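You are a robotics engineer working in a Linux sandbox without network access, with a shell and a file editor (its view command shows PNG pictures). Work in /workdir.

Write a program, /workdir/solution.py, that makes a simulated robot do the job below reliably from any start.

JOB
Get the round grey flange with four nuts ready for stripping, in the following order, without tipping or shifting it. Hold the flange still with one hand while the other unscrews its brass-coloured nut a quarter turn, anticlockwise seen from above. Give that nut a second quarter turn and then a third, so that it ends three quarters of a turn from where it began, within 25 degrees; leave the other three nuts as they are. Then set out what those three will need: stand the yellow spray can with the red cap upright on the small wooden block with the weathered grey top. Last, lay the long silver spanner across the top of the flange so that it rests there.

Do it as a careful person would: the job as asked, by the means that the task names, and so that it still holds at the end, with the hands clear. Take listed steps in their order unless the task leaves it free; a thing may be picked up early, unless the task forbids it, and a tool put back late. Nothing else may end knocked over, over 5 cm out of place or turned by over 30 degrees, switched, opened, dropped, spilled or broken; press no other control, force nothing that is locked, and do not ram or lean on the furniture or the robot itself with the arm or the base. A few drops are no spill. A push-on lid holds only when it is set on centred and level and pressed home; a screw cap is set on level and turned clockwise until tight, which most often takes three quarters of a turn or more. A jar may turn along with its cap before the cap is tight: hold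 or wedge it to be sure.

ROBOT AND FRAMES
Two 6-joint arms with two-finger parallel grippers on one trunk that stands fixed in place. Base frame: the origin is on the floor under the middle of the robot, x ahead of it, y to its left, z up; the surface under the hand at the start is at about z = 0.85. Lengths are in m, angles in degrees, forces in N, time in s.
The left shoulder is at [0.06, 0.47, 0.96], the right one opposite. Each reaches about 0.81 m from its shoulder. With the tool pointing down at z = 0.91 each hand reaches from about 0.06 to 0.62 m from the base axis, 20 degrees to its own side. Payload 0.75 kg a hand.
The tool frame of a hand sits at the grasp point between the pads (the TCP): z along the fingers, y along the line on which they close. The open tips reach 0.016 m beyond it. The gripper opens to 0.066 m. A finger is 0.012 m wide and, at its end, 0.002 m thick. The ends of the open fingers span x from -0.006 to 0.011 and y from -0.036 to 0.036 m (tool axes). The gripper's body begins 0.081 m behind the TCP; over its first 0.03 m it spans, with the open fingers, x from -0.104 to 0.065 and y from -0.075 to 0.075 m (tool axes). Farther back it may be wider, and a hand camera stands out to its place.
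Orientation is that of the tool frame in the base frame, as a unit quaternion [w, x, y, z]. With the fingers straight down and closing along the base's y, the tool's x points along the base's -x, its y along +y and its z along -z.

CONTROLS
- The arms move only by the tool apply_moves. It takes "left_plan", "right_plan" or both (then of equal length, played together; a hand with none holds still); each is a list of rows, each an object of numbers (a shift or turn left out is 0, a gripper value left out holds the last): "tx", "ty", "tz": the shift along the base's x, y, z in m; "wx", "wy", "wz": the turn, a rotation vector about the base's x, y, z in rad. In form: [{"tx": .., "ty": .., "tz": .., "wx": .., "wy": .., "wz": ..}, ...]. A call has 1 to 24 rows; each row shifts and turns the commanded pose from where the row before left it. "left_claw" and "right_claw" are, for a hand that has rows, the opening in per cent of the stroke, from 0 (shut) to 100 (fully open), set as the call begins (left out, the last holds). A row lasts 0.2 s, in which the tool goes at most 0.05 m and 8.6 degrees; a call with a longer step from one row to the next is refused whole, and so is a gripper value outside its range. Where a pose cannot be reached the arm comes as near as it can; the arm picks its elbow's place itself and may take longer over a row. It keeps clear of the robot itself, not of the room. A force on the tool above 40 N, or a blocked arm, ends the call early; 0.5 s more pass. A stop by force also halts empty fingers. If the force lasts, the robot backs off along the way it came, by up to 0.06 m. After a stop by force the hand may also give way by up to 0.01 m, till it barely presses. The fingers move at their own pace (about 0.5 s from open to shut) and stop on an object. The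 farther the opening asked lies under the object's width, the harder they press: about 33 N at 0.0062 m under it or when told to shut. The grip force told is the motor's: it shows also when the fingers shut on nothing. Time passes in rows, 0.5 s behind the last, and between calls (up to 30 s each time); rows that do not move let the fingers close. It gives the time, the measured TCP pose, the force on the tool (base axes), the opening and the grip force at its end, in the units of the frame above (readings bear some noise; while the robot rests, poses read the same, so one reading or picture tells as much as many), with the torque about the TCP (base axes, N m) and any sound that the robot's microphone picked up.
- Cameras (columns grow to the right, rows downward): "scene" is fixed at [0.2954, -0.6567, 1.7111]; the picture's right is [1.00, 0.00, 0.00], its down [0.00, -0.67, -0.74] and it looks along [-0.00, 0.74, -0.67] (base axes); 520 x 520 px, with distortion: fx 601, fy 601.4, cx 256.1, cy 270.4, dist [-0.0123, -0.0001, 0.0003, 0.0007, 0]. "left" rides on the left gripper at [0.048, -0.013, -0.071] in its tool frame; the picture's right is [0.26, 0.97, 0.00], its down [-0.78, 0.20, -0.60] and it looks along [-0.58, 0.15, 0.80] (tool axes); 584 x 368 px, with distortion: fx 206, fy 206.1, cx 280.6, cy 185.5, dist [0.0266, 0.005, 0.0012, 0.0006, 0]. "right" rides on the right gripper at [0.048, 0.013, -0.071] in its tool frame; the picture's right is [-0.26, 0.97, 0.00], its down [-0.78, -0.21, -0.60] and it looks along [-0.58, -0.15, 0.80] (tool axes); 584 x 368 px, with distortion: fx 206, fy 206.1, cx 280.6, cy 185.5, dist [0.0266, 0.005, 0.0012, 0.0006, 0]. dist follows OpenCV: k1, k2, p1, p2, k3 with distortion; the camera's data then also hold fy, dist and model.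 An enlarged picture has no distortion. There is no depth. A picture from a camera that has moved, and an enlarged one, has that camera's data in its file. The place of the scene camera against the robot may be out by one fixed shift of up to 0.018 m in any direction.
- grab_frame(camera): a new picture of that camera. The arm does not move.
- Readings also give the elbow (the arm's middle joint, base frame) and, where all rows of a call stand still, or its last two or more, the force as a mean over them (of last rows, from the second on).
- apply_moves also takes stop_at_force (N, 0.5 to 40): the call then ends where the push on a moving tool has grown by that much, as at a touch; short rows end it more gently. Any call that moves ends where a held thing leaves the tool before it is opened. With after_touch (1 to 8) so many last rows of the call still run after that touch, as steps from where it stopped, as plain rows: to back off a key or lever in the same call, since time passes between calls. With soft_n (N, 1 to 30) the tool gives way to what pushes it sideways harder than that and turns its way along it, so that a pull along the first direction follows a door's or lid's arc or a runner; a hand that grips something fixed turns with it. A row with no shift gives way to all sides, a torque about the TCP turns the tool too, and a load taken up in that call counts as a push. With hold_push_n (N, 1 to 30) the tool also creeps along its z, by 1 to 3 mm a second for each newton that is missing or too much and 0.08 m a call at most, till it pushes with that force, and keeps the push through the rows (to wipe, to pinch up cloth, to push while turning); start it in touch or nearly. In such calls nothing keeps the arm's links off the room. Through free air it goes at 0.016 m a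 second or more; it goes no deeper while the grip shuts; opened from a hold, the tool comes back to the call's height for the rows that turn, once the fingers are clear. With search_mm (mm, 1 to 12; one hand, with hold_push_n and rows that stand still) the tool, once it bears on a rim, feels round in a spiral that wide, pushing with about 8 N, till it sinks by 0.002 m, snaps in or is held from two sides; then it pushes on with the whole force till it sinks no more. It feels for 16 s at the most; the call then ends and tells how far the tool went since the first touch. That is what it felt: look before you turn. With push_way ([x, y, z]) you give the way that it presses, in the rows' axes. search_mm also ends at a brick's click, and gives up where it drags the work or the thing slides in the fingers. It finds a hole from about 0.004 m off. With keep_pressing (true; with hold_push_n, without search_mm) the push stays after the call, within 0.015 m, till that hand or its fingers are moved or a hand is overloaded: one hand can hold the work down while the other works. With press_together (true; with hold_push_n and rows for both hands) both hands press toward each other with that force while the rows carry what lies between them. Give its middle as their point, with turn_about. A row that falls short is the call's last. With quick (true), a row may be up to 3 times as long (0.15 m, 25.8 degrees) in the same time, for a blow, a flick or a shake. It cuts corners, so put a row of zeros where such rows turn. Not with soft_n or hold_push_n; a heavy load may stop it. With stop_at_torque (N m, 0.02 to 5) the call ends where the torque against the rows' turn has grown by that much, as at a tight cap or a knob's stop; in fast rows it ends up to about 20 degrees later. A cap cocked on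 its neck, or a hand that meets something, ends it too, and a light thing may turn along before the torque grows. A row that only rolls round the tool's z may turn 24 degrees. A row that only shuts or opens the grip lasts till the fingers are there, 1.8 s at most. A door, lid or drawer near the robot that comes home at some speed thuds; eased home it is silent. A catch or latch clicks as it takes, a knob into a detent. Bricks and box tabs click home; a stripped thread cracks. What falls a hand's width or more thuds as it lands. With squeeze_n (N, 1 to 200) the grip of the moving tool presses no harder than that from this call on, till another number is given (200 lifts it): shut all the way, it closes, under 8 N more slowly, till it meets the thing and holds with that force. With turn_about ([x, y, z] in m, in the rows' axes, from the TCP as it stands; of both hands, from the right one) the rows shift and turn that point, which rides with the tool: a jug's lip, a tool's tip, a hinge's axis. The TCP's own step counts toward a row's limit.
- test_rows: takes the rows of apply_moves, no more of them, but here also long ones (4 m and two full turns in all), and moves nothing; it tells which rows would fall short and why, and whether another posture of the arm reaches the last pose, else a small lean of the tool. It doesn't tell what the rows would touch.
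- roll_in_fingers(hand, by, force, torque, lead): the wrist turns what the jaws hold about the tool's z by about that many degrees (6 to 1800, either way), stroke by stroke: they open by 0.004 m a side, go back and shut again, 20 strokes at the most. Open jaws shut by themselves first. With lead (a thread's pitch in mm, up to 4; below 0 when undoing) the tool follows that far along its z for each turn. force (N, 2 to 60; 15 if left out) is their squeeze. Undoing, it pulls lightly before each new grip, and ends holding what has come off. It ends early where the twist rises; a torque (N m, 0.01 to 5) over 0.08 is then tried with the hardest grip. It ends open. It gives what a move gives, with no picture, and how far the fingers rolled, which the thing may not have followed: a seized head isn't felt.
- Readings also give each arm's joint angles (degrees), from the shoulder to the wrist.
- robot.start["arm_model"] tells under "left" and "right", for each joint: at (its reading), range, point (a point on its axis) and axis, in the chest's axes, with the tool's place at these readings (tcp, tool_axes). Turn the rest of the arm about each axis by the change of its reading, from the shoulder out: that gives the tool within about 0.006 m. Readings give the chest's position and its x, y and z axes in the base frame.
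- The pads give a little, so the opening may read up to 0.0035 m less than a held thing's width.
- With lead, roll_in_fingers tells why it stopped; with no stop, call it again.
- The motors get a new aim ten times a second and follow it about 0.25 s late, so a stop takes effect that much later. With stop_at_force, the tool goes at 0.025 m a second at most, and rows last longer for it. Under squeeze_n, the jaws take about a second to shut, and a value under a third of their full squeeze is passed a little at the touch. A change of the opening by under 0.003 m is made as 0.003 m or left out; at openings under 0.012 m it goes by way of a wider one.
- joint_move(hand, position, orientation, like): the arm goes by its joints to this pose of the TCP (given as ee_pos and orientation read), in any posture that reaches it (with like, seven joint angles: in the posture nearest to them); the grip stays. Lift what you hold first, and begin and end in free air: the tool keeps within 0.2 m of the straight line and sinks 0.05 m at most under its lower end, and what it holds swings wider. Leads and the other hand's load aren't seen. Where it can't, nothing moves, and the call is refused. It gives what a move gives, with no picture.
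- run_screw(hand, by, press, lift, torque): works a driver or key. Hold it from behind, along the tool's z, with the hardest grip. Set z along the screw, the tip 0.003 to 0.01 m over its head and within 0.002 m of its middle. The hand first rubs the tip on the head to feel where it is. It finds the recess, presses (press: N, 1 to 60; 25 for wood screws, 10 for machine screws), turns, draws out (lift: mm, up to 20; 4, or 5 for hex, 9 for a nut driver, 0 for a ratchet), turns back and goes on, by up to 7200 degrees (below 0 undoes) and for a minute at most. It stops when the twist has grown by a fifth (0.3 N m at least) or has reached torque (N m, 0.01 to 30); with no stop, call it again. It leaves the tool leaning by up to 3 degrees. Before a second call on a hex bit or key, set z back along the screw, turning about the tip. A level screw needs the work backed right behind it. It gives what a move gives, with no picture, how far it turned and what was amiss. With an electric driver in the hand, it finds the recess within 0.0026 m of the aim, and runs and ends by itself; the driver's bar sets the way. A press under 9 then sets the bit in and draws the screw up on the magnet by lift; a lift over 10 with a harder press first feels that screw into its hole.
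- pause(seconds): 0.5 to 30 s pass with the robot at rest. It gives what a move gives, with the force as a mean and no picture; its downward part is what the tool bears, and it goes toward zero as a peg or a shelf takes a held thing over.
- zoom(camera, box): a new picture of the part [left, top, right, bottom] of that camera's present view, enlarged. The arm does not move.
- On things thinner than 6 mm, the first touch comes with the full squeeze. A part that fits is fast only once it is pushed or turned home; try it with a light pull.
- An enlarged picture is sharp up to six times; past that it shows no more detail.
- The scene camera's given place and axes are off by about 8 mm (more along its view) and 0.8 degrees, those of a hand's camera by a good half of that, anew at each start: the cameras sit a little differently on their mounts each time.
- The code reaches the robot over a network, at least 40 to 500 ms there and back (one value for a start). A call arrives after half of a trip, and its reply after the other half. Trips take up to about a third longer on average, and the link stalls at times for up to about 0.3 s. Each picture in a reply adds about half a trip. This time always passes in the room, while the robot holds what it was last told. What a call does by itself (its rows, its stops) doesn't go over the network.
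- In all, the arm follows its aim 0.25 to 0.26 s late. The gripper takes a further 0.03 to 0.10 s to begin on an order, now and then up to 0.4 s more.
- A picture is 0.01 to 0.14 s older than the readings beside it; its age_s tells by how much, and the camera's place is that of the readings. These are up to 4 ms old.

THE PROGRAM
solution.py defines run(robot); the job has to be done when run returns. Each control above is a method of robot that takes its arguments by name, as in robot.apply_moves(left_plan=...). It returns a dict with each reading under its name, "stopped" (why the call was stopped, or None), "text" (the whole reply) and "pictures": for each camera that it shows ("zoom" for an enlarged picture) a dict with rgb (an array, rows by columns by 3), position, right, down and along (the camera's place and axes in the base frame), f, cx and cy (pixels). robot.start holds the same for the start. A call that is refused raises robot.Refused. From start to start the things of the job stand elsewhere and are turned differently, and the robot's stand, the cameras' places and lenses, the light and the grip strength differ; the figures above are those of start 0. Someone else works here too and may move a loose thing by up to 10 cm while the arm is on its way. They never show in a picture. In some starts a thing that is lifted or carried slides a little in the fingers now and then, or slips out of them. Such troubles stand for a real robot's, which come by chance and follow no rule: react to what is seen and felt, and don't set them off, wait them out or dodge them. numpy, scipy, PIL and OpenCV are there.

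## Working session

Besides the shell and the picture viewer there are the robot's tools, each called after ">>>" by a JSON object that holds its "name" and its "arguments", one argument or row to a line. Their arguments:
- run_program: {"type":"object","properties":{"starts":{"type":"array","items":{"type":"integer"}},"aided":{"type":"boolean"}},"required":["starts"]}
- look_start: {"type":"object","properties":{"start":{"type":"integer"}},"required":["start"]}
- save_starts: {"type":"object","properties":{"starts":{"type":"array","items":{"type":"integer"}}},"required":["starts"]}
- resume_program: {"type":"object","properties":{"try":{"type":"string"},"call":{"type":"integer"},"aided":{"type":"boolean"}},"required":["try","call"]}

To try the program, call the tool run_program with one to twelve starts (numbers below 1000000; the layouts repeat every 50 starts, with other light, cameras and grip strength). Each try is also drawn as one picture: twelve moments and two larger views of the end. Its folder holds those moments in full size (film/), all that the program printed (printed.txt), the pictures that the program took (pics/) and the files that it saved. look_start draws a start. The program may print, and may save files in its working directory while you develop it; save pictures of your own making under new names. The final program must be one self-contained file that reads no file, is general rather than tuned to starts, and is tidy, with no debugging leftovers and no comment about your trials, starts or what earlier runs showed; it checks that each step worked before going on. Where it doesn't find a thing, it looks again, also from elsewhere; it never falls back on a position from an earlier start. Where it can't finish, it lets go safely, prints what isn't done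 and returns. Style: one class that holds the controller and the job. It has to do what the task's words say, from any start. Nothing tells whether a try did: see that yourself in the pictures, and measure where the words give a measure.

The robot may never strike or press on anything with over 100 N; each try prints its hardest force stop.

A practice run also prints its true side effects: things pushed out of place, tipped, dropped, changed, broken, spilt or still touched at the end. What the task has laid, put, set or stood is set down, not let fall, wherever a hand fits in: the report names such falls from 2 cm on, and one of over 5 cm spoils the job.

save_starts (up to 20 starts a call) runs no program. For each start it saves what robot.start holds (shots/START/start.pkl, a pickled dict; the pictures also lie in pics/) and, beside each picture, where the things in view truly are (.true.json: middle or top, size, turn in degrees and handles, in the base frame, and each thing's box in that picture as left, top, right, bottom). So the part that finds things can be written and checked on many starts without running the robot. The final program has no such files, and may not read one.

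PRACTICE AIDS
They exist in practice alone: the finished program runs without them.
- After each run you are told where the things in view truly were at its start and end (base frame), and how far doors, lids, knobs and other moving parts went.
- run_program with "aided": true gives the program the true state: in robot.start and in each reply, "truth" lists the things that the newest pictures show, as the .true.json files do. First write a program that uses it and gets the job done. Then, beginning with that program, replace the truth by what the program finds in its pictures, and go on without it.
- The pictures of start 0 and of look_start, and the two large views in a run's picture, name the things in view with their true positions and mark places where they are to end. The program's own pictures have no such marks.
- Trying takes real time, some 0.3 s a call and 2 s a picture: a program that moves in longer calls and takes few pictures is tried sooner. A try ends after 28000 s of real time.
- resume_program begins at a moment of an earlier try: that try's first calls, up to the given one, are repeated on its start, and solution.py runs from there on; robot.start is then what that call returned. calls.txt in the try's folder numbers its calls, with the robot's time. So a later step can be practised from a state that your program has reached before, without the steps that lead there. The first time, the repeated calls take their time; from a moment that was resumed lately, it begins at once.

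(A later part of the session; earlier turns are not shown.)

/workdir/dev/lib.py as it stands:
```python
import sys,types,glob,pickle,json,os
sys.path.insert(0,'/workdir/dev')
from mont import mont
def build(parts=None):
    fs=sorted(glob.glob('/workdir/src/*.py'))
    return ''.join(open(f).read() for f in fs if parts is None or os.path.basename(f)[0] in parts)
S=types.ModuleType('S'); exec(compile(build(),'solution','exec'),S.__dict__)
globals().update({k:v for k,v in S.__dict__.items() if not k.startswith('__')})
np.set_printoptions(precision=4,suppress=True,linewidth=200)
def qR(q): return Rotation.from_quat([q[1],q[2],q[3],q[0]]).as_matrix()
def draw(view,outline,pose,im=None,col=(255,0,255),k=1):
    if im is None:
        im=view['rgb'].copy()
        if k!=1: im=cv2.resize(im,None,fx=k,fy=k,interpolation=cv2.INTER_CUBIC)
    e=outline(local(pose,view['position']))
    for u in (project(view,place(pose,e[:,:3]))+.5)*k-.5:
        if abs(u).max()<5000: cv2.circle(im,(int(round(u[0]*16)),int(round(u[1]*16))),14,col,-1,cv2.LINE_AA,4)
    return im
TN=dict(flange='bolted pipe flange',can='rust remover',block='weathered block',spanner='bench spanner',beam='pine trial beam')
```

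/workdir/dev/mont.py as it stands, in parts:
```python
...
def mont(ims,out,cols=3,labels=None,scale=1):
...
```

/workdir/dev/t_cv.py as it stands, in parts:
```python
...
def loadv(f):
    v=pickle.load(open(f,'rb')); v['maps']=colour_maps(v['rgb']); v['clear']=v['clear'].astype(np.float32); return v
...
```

View /workdir/runs/023_start50/film.png

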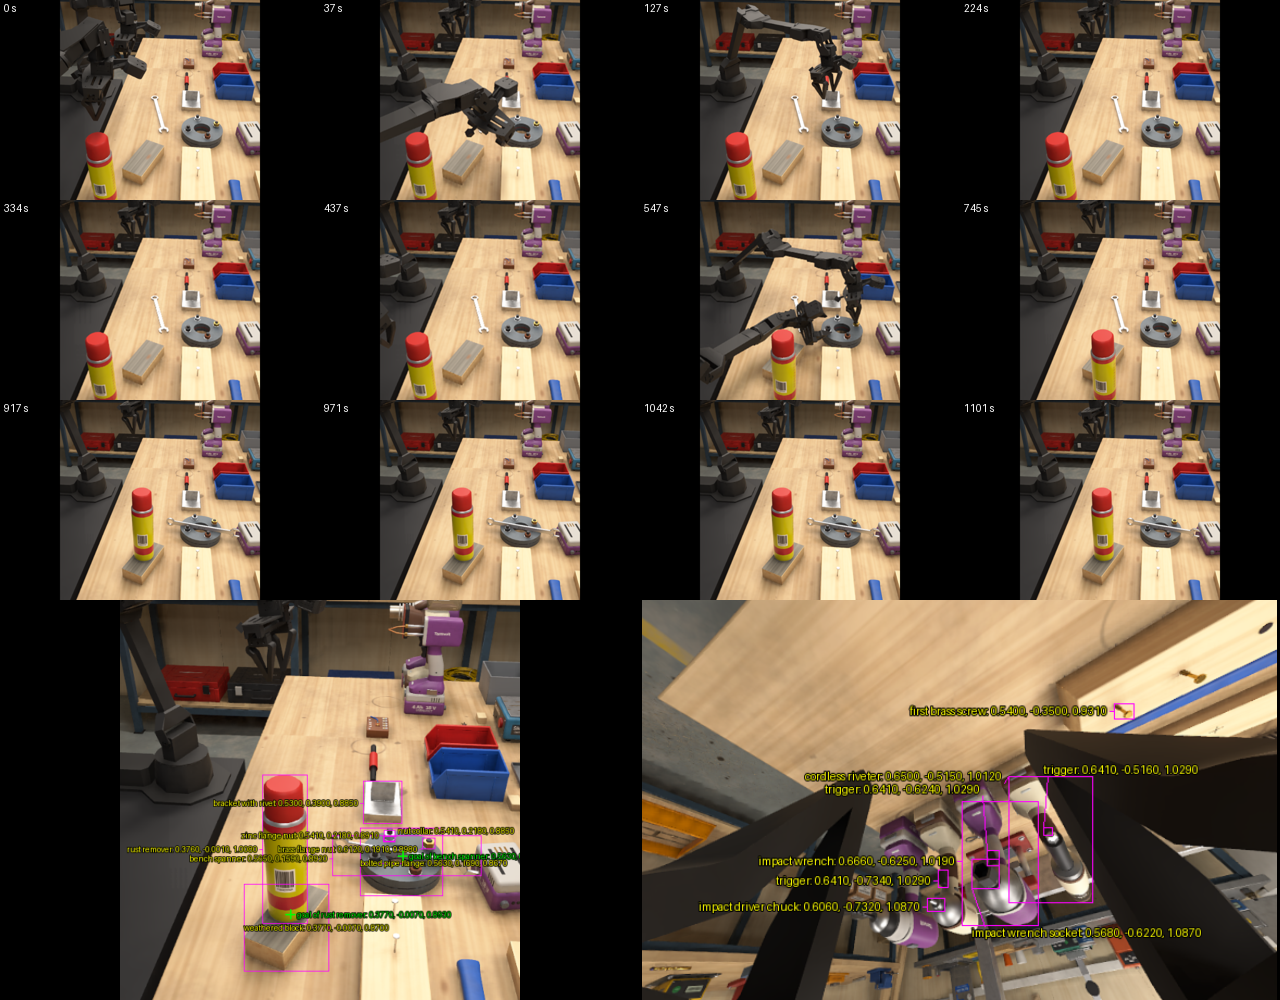

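```bash
cd /workdir && cat dev/t_truth.py dev/show.py dev/t_cv.py | head -60; cd dev; python3 t_truth.py 023_start50 "bolted pipe flange" | head -40; cd ..; sed -n 670,760p runs/023_start50/log.txt | grep -v "^    " | cut -c1-190
```

```text
import sys,glob,pickle,numpy as np
run=sys.argv[1]; names=sys.argv[2:]
last={}
for f in sorted(glob.glob(f'/workdir/runs/{run}/v*.pkl')):
    v=pickle.load(open(f,'rb'))
    for n,t in v['truth'].items():
        if any(k in n for k in names):
            s=[t.get(k) for k in('centre','yaw','tilt','now') if k in t]
            if str(s)!=last.get(n): print(f.split('/')[-1],n,s); last[n]=str(s)
from t_cv import *
# show.py run/view ... : draws the layout as it stood at the NEXT saved view (i.e. after the fit)
ims=[];L=[]
args=sys.argv[1:]; sc=1
if args[0].startswith('x'): sc=float(args.pop(0)[1:])
for f in args:
    run,n=f.split('/'); fs=sorted(glob.glob(f'/workdir/runs/{run}/v*.pkl')); k=[i for i,x in enumerate(fs) if os.path.basename(x).startswith(f'v{int(n):03d}')][0]
    v=loadv(fs[k]); lay=pickle.load(open(fs[min(k+1,len(fs)-1)],'rb'))['layout']; im=v['rgb'].copy()
    for name,col in dict(can=(255,0,255),block=(0,255,255),spanner=(255,0,0),flange=(0,255,0)).items():
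        if name in lay: draw(v,OUTLINES[name],lay[name],im,col)
    ims.append(im);L.append(f)
mont(ims,'/workdir/dev/m.png',3,L,sc)
from lib import *
import sys
def loadv(f):
    v=pickle.load(open(f,'rb')); v['maps']=colour_maps(v['rgb']); v['clear']=v['clear'].astype(np.float32); return v
if __name__=='__main__':
    ims=[];L=[]
    for f in sys.argv[1:]:
        v=loadv('/workdir/runs/'+f+'.pkl'); im=draw(v,can_outline,v['layout']['can']); 
        if 'block' in v['layout']: draw(v,OUTLINES['block'],v['layout']['block'],im,(0,255,255))
        ims.append(im);L.append(f)
    mont(ims,'/workdir/dev/m.png',3,L)
v000_left.pkl bolted pipe flange [[0.567, 0.163, 0.867], -118.0, 0]
v125_left.pkl bolted pipe flange [[0.567, 0.163, 0.867], -117.0, 0]
v144_left.pkl bolted pipe flange [[0.566, 0.164, 0.867], -116.0, 0]
v173_left.pkl bolted pipe flange [[0.565, 0.165, 0.867], -115.0, 0]
v196_left.pkl bolted pipe flange [[0.565, 0.166, 0.867], -114.0, 0]
v199_left.pkl bolted pipe flange [[0.563, 0.168, 0.867], -112.0, 0]
v218_left.pkl bolted pipe flange [[0.563, 0.169, 0.867], -111.0, 0]
== lay_spanner
  v310_scene
  > best_fit (flange, 0.8) -> ([547.4 188.8 848.3] yaw 0.0 tilt 0.2)
  v311_scene
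  > fit (([547.6 186.1 849.9] yaw 0.0 tilt 0.2), 0.8855, 1) moved [0.2 -2.7 1.7]
  > face_brass () -> (([547.6 186.1 849.9] yaw 24.0 tilt 0.2), 2.889)
  > fit_nut () -> (([597.8 209.5 850.1] yaw 8.3 tilt 0.2), 0.9375)
  > best_fit (spanner, 0.8) -> ([381.6 311.6 850.0] yaw -76.2 tilt 0.5)
#312 t850 L1 left_claw=100.0 [304.6 383.7 1189.2] cmd [0.0 0.0 0.0] 0d err [-0.1 0.1 0.1] rot 0.7 F [0 0 0] gap 65.8 0N o [1176.9] 4 
#313 t854 L13 [326.6 339.9 1054.1] cmd [23.1 -45.6 -140.0] 6d err [-1.1 1.8 4.9] rot 1.0 F [-0 0 7] gap 65.8 0N o [1177.0] 3 
  v314_left
  > best_fit (spanner, 2) -> ([389.5 279.9 852.3] yaw -83.0 tilt 0.3)
  > spanner_on_flange () -> False
  > plan_spanner () -> (([4.2 -0.0 16.6] yaw 180.0 tilt 170.0), ([5.7 -5.7 34.0] yaw -45.0 tilt 0.0))
== pick_spanner
#315 t861 L13 [385.9 277.9 960.6] cmd [63.4 -64.2 -88.3] 57d err [-4.1 2.2 -5.2] rot 1.4 F [-12 6 -1] gap 65.8 0N o [1177.3] 2 
#316 t863 L2 [390.1 275.6 955.8] cmd [4.1 -2.2 -4.8] 0d err [0.1 -0.1 -0.0] rot 1.4 F [-13 8 -2] gap 65.8 0N o [1177.4] 2 
  > settle (left, 0.004, 0.01, 3) -> True
  v317_left
  > fit (([397.7 286.5 848.9] yaw -83.8 tilt 0.1), 1, 0.6212) moved [8.2 6.6 -1.1]
  > fit (([378.8 274.2 851.0] yaw -83.5 tilt 0.0), 0.1588, 0.6288) moved [1.2 -4.3 1.0]
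  > fit (([397.7 286.4 848.8] yaw -83.8 tilt 0.1), 1, 0.6212) moved [-3.7 5.1 -1.2]
  > fit (([366.9 281.1 849.0] yaw -82.2 tilt 0.0), 0.1529, 0.5985) moved [1.2 4.1 -1.0]
  > fit (([418.2 287.2 849.0] yaw -80.2 tilt 0.0), 0.1499, 0.6364) moved [4.9 4.4 -1.0]
#318 t865 L5 [399.9 279.3 923.6] cmd [8.1 6.7 -36.0] 1d err [1.7 -3.0 3.8] rot 1.0 F [-2 0 4] gap 65.8 0N o [1177.5] 2 
#319 t867 L3 [399.8 282.3 909.3] cmd [-1.7 3.0 -15.1] 0d err [1.6 -0.0 0.8] rot 0.9 F [1 -2 6] gap 65.8 0N o [1177.5] 2 
  > settle (left, 0.004, 0.01, 3) -> True
  v320_left
  > fit (([397.0 288.0 850.1] yaw -84.2 tilt 0.1), 1, 0.6288) moved [-0.7 1.5 0.1]
  > fit (([397.0 288.0 850.1] yaw -84.2 tilt 0.1), 1, 0.6288) moved [11.3 2.8 0.1]
  > fit (([397.0 288.0 850.1] yaw -84.2 tilt 0.1), 1, 0.6288) moved [-12.6 0.2 0.1]
  > fit (([376.9 283.9 849.8] yaw -87.7 tilt 0.0), 0.209, 0.6288) moved [3.0 0.0 -0.2]
  > fit (([422.0 288.3 850.3] yaw -82.5 tilt 0.0), 0.1616, 0.6515) moved [0.4 -0.8 0.3]
#321 t869 L1 left_claw=60.6 [399.6 282.5 908.8] cmd [0.0 0.0 0.0] 0d err [-0.2 0.2 -0.5] rot 1.1 F [-1 -0 5] gap 39.8 0N o [1177.6] 1 
#322 t870 L3 [398.2 283.0 888.1] cmd [-2.1 1.3 -20.6] 0d err [0.7 -0.8 -0.1] rot 1.0 F [2 -1 6] gap 39.8 0N o [1177.7] 2 
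#323 t872 L2 [397.6 283.6 881.3] cmd [-0.7 0.8 -7.2] 0d err [0.1 -0.2 0.4] rot 1.1 F [1 -1 6] gap 39.8 0N o [1177.7] 1 
  > settle (left, 0.003, 0.007, 5) -> True
#324 t875 L14 hold_push_n=3 [397.7 283.6 866.5] cmd [0.0 0.0 0.0] 0d err [0.1 0.0 -14.8] rot 1.0 F [-1 0 10] gap 39.2 0N o [1177.9] 1 
#325 t879 L14 hold_push_n=3 [397.5 283.6 866.6] cmd [0.0 0.0 0.0] 0d err [-0.2 0.0 0.1] rot 1.0 F [0 -0 8] gap 39.5 0N o [1178.0] 2 
#326 t880 L1 left_claw=0.0 [398.1 283.9 866.6] cmd [0.0 0.0 0.0] 0d err [0.6 0.3 0.0] rot 1.0 F [-3 3 7] gap 15.7 32N o [1178.1] 2 
#327 t883 L6 [390.8 285.8 896.9] cmd [0.0 0.0 50.0] 1d err [-7.3 1.9 -19.7] rot 3.0 F [0 -2 -12] gap 15.7 32N o [1178.1] 2 
#328 t884 L3 [398.9 282.0 916.8] cmd [7.3 -1.9 19.7] 0d err [0.8 -1.9 0.2] rot 3.1 F [1 -0 -11] gap 15.7 32N o [1178.2] 1 
#329 t890 L24 [564.1 184.3 963.8] cmd [160.2 -100.1 38.0] 64d err [5.0 2.4 9.0] rot 1.0 F [-26 16 -9] gap 15.7 32N o [1178.3] 0 
  v330_left
  > best_fit (flange, 2) -> ([559.1 166.4 849.6] yaw -0.0 tilt 1.5)
  > level (left) -> ([561.9 167.4 850.0] yaw 0.0 tilt 0.0)
  > level_on_flange (left) -> True
#331 t893 L6 [572.8 164.5 939.2] cmd [9.2 -21.1 -23.5] 1d err [-0.5 1.3 -1.1] rot 0.7 F [-28 18 -8] gap 15.7 32N o [1178.4] -0 
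  > settle (left, 0.005, 0.012, 2) -> True
#332 t894 L4 [574.7 162.4 922.0] cmd [0.5 -1.3 -18.7] 0d err [1.4 -0.8 1.5] rot 0.4 F [10 -5 4] gap 15.7 32N o [1178.4] 1 
#333 t896 L2 [573.8 162.5 913.4] cmd [-1.4 0.8 -7.5] 0d err [0.5 -0.7 -1.1] rot 0.6 F [24 -13 11] gap 15.7 32N o [1178.4] 1 
  > settle (left, 0.003, 0.007, 5) -> True
== put_down
#334 t900 L14 hold_push_n=3 [573.2 162.8 913.3] cmd [0.0 0.0 0.0] 0d err [-0.6 0.3 -0.1] rot 0.5 F [20 -13 14] gap 15.7 32N o [1178.5] 0 
== let_go
  = slope -0.2 in at_rest [569.2 163.4 898.1]
#335 t901 L1 left_claw=48.5 [573.0 162.6 913.1] cmd [0.0 0.0 0.0] 0d err [-0.2 -0.2 -0.2] rot 0.6 F [-8 6 1] gap 31.6 0N o [1178.6] 2 
#336 t904 L13 [559.1 167.7 982.5] cmd [-14.2 6.2 88.7] 1d err [0.3 -1.1 -19.3] rot 1.7 F [13 -7 1] gap 31.6 0N o [1178.7] 1 
#337 t906 L1 left_claw=100.0 [558.4 167.9 983.8] cmd [0.0 0.0 0.0] 0d err [-0.7 0.2 1.3] rot 1.7 F [-9 5 -8] gap 65.5 0N o [1178.7] 0 
#338 t909 L14 [516.1 191.7 1047.6] cmd [-45.7 29.5 64.8] 11d err [3.4 -5.7 -1.0] rot 2.0 F [26 -18 11] gap 65.5 0N o [1178.8] 0 
  v339_left
  > best_fit (spanner, 2) -> None
  > best_fit (spanner, 6) -> None
!!! Trouble: the spanner is not where it was.
== withdraw
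#340 t917 L15 [306.2 382.3 1179.9] cmd [-211.8 189.4 111.0] 11d err [1.9 1.2 21.3] rot 0.7 F [10 -5 10] gap 65.5 0N o [1178.8] 1 
== lay_spanner
  v341_scene
  > best_fit (flange, 0.8) -> ([561.6 169.1 849.1] yaw 0.0 tilt 0.2)
  v342_scene
  > fit (([561.9 167.5 850.0] yaw 0.0 tilt 0.2), 0.7619, 1) moved [0.3 -1.7 0.9]
  > face_brass () -> (([561.9 167.5 850.0] yaw 24.0 tilt 0.2), 2.193)
  > fit_nut () -> (([612.0 190.8 850.1] yaw 8.2 tilt 0.2), 0.9375)
  > best_fit (spanner, 0.8) -> None
  > best_fit (spanner, 6) -> ([566.0 158.2 892.0] yaw -15.4 tilt 15.9)
  = slope 2.7 in at_rest [566.0 158.2 892.0]
#343 t925 L1 left_claw=100.0 [305.5 383.1 1179.2] cmd [0.0 0.0 0.0] 0d err [-0.7 0.8 -0.7] rot 0.9 F [8 -3 5] gap 65.5 0N o [1178.9] 1 
#344 t930 L17 [505.9 195.6 1045.9] cmd [204.4 -190.4 -130.6] 12d err [-4.0 2.9 -2.7] rot 0.6 F [-20 13 -10] gap 65.5 0N o [1179.0] 1 
  v345_left
  > best_fit (spanner, 2) -> None
  > best_fit (spanner, 6) -> None
!!! Trouble: the spanner is not where it was.
== withdraw
#346 t937 L14 [307.6 377.2 1158.6] cmd [-201.6 185.5 112.7] 12d err [3.3 -3.9 0.0] rot 0.8 F [10 -7 9] gap 65.5 0N o [1179.1] -0 
== lay_spanner
  v347_scene
  > best_fit (flange, 0.8) -> ([561.6 169.1 849.1] yaw 0.0 tilt 0.2)
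  v348_scene
  > fit (([561.9 167.5 850.0] yaw 0.0 tilt 0.2), 0.749, 1) moved [0.3 -1.6 0.9]
  > face_brass () -> (([561.9 167.5 850.0] yaw 24.0 tilt 0.2), 2.194)
```

```bash
cd /workdir/dev && python3 t_truth.py 023_start50 "bench spanner"; OMP_NUM_THREADS=1 python3 - <<'E'
from t_cv import *
ims=[];L=[]
for n in ('v339_left','v345_left','v342_scene','v330_left'):
    v=loadv(f'/workdir/runs/023_start50/{n}.pkl'); ims.append(v['rgb']); L.append(n)
mont(ims,'/workdir/dev/m.png',2,L,1.3)
E
cd ..; sed -n 274,470p runs/023_start50/log.txt | grep "turned\|claw=0\|claw=51\|R14" | cut -c1-200 | head -60
```

```text
v000_left.pkl bench spanner [[0.397, 0.29, 0.853], -76.0, 0]
v330_left.pkl bench spanner [[0.561, 0.187, 0.949], -14.0, 1]
v339_left.pkl bench spanner [[0.565, 0.159, 0.892], -11.0, 90]
#106 t512 L1 left_claw=51.5 [306.7 378.5 1161.0] cmd [0.0 0.0 0.0] 0d err [-0.1 -0.1 0.0] rot 0.5 F [3 1 3] gap 33.9 0N o [918.5] 12 
  = turned 0.0 truth 0.0 nut in tool [-14.9 -24.9 108.9]
  = turned 0.0 truth 0.0 nut in tool [-0.7 2.6 42.5]
  = turned -0.7 truth 0.0 nut in tool [-0.2 -0.6 7.2]
#118 t532 L1 left_claw=0.0 [615.9 178.6 906.9] cmd [0.0 0.0 0.0] 0d err [0.1 -0.1 -0.2] rot 0.3 F [-27 13 1] gap 20.7 32N o [918.4] 11 
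#120 t535 L1 left_claw=51.5 [616.1 178.6 906.8] cmd [0.0 0.0 0.0] 0d err [0.3 -0.4 0.0] rot 0.6 F [-10 5 1] gap 33.9 0N o [918.4] 11 
  = turned 20.1 truth 20.7 nut in tool [0.0 0.4 6.8]
  = turned 23.9 truth 20.7 nut in tool [-3.6 1.3 38.0]
  = turned 21.6 truth 20.7 nut in tool [-3.6 -0.6 4.3]
#132 t552 L1 left_claw=0.0 [614.2 178.0 903.6] cmd [0.0 0.0 0.0] 0d err [0.0 -0.1 0.0] rot 0.7 F [-12 5 -0] gap 19.6 32N o [918.4] 12 
#134 t555 L1 left_claw=51.5 [614.0 178.2 905.3] cmd [0.0 0.0 0.0] 0d err [-1.0 0.6 1.6] rot 0.4 F [-23 12 -3] gap 34.2 0N o [918.3] 12 
  = turned 55.5 truth 55.0 nut in tool [-2.9 -0.9 5.8]
#136 t557 L1 left_claw=0.0 [614.5 178.1 905.5] cmd [0.0 0.0 0.0] 0d err [0.5 -0.1 0.2] rot 0.3 F [10 -6 7] gap 20.4 32N o [918.3] 12 
#138 t560 L1 left_claw=51.5 [613.7 178.5 905.2] cmd [0.0 0.0 0.0] 0d err [-0.8 0.7 -0.2] rot 0.8 F [-20 10 -3] gap 33.6 0N o [918.3] 12 
  = turned 83.2 truth 81.9 nut in tool [-2.3 -1.5 5.8]
  = turned 80.4 truth 81.2 nut in tool [-4.5 -1.4 32.0]
  = turned 80.4 truth 81.2 nut in tool [-3.0 -0.5 5.8]
#151 t579 L1 left_claw=0.0 [613.2 180.0 903.4] cmd [0.0 0.0 0.0] 0d err [-0.3 -0.4 -1.8] rot 0.5 F [20 -12 8] gap 19.3 32N o [918.1] 9 
#153 t582 L1 left_claw=51.5 [612.1 179.0 904.1] cmd [0.0 0.0 0.0] 0d err [-0.7 -1.0 0.6] rot 0.7 F [-0 -0 1] gap 34.4 0N o [917.8] 10 
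  = turned 84.1 truth 85.8 nut in tool [-4.7 0.7 5.1]
#156 t585 L1 left_claw=0.0 [613.0 180.5 908.2] cmd [0.0 0.0 0.0] 0d err [0.1 0.1 0.1] rot 0.7 F [-20 8 -1] gap 19.9 32N o [917.8] 10 
#158 t588 L1 left_claw=51.5 [614.4 180.0 911.0] cmd [0.0 0.0 0.0] 0d err [1.2 -0.5 2.6] rot 0.5 F [-26 13 -4] gap 33.9 0N o [917.8] 11 
  = turned 91.5 truth 88.2 nut in tool [-0.8 0.9 11.2]
#161 t591 L1 left_claw=0.0 [615.6 180.6 908.7] cmd [0.0 0.0 0.0] 0d err [0.0 0.7 -0.3] rot 0.6 F [-11 7 0] gap 19.9 32N o [917.8] 11 
#163 t595 L1 left_claw=51.5 [615.9 181.3 907.8] cmd [0.0 0.0 0.0] 0d err [0.2 -0.2 -0.1] rot 0.5 F [5 -2 5] gap 33.6 0N o [917.9] 11 
  = turned 120.9 truth 122.3 nut in tool [0.5 0.1 7.7]
#166 t598 L1 left_claw=0.0 [614.9 180.4 904.7] cmd [0.0 0.0 0.0] 0d err [-0.1 -0.5 -0.6] rot 0.3 F [20 -10 8] gap 20.4 32N o [917.9] 11 
#168 t601 L1 left_claw=51.5 [613.4 181.2 906.0] cmd [0.0 0.0 0.0] 0d err [-1.0 0.7 1.7] rot 0.6 F [-26 14 -4] gap 33.6 0N o [918.0] 12 
  = turned 140.0 truth 141.1 nut in tool [-1.6 -1.4 6.7]
  = turned 136.6 truth 139.8 nut in tool [-0.7 2.6 43.3]
  = turned 136.1 truth 139.8 nut in tool [-3.1 0.9 6.7]
#186 t626 L1 left_claw=0.0 [612.7 181.8 904.3] cmd [0.0 0.0 0.0] 0d err [0.3 0.6 -2.0] rot 0.3 F [21 -11 9] gap 19.3 32N o [917.8] 11 
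#188 t630 L1 left_claw=51.5 [612.5 179.3 905.3] cmd [0.0 0.0 0.0] 0d err [0.2 -1.8 1.5] rot 0.4 F [-4 2 2] gap 33.3 0N o [917.9] 12 
  = turned 170.2 truth 167.8 nut in tool [-4.2 2.0 5.3]
#193 t636 L1 left_claw=0.0 [613.2 183.3 905.6] cmd [0.0 0.0 0.0] 0d err [0.6 1.7 0.2] rot 1.2 F [1 -4 0] gap 20.2 32N o [918.0] 12 
#195 t639 L1 left_claw=51.5 [615.6 192.7 905.2] cmd [0.0 0.0 0.0] 0d err [2.9 8.7 -0.3] rot 0.6 F [6 -4 3] gap 34.4 0N o [917.9] 11 
  = turned 178.7 truth 176.0 nut in tool [6.7 -4.3 41.4]
```

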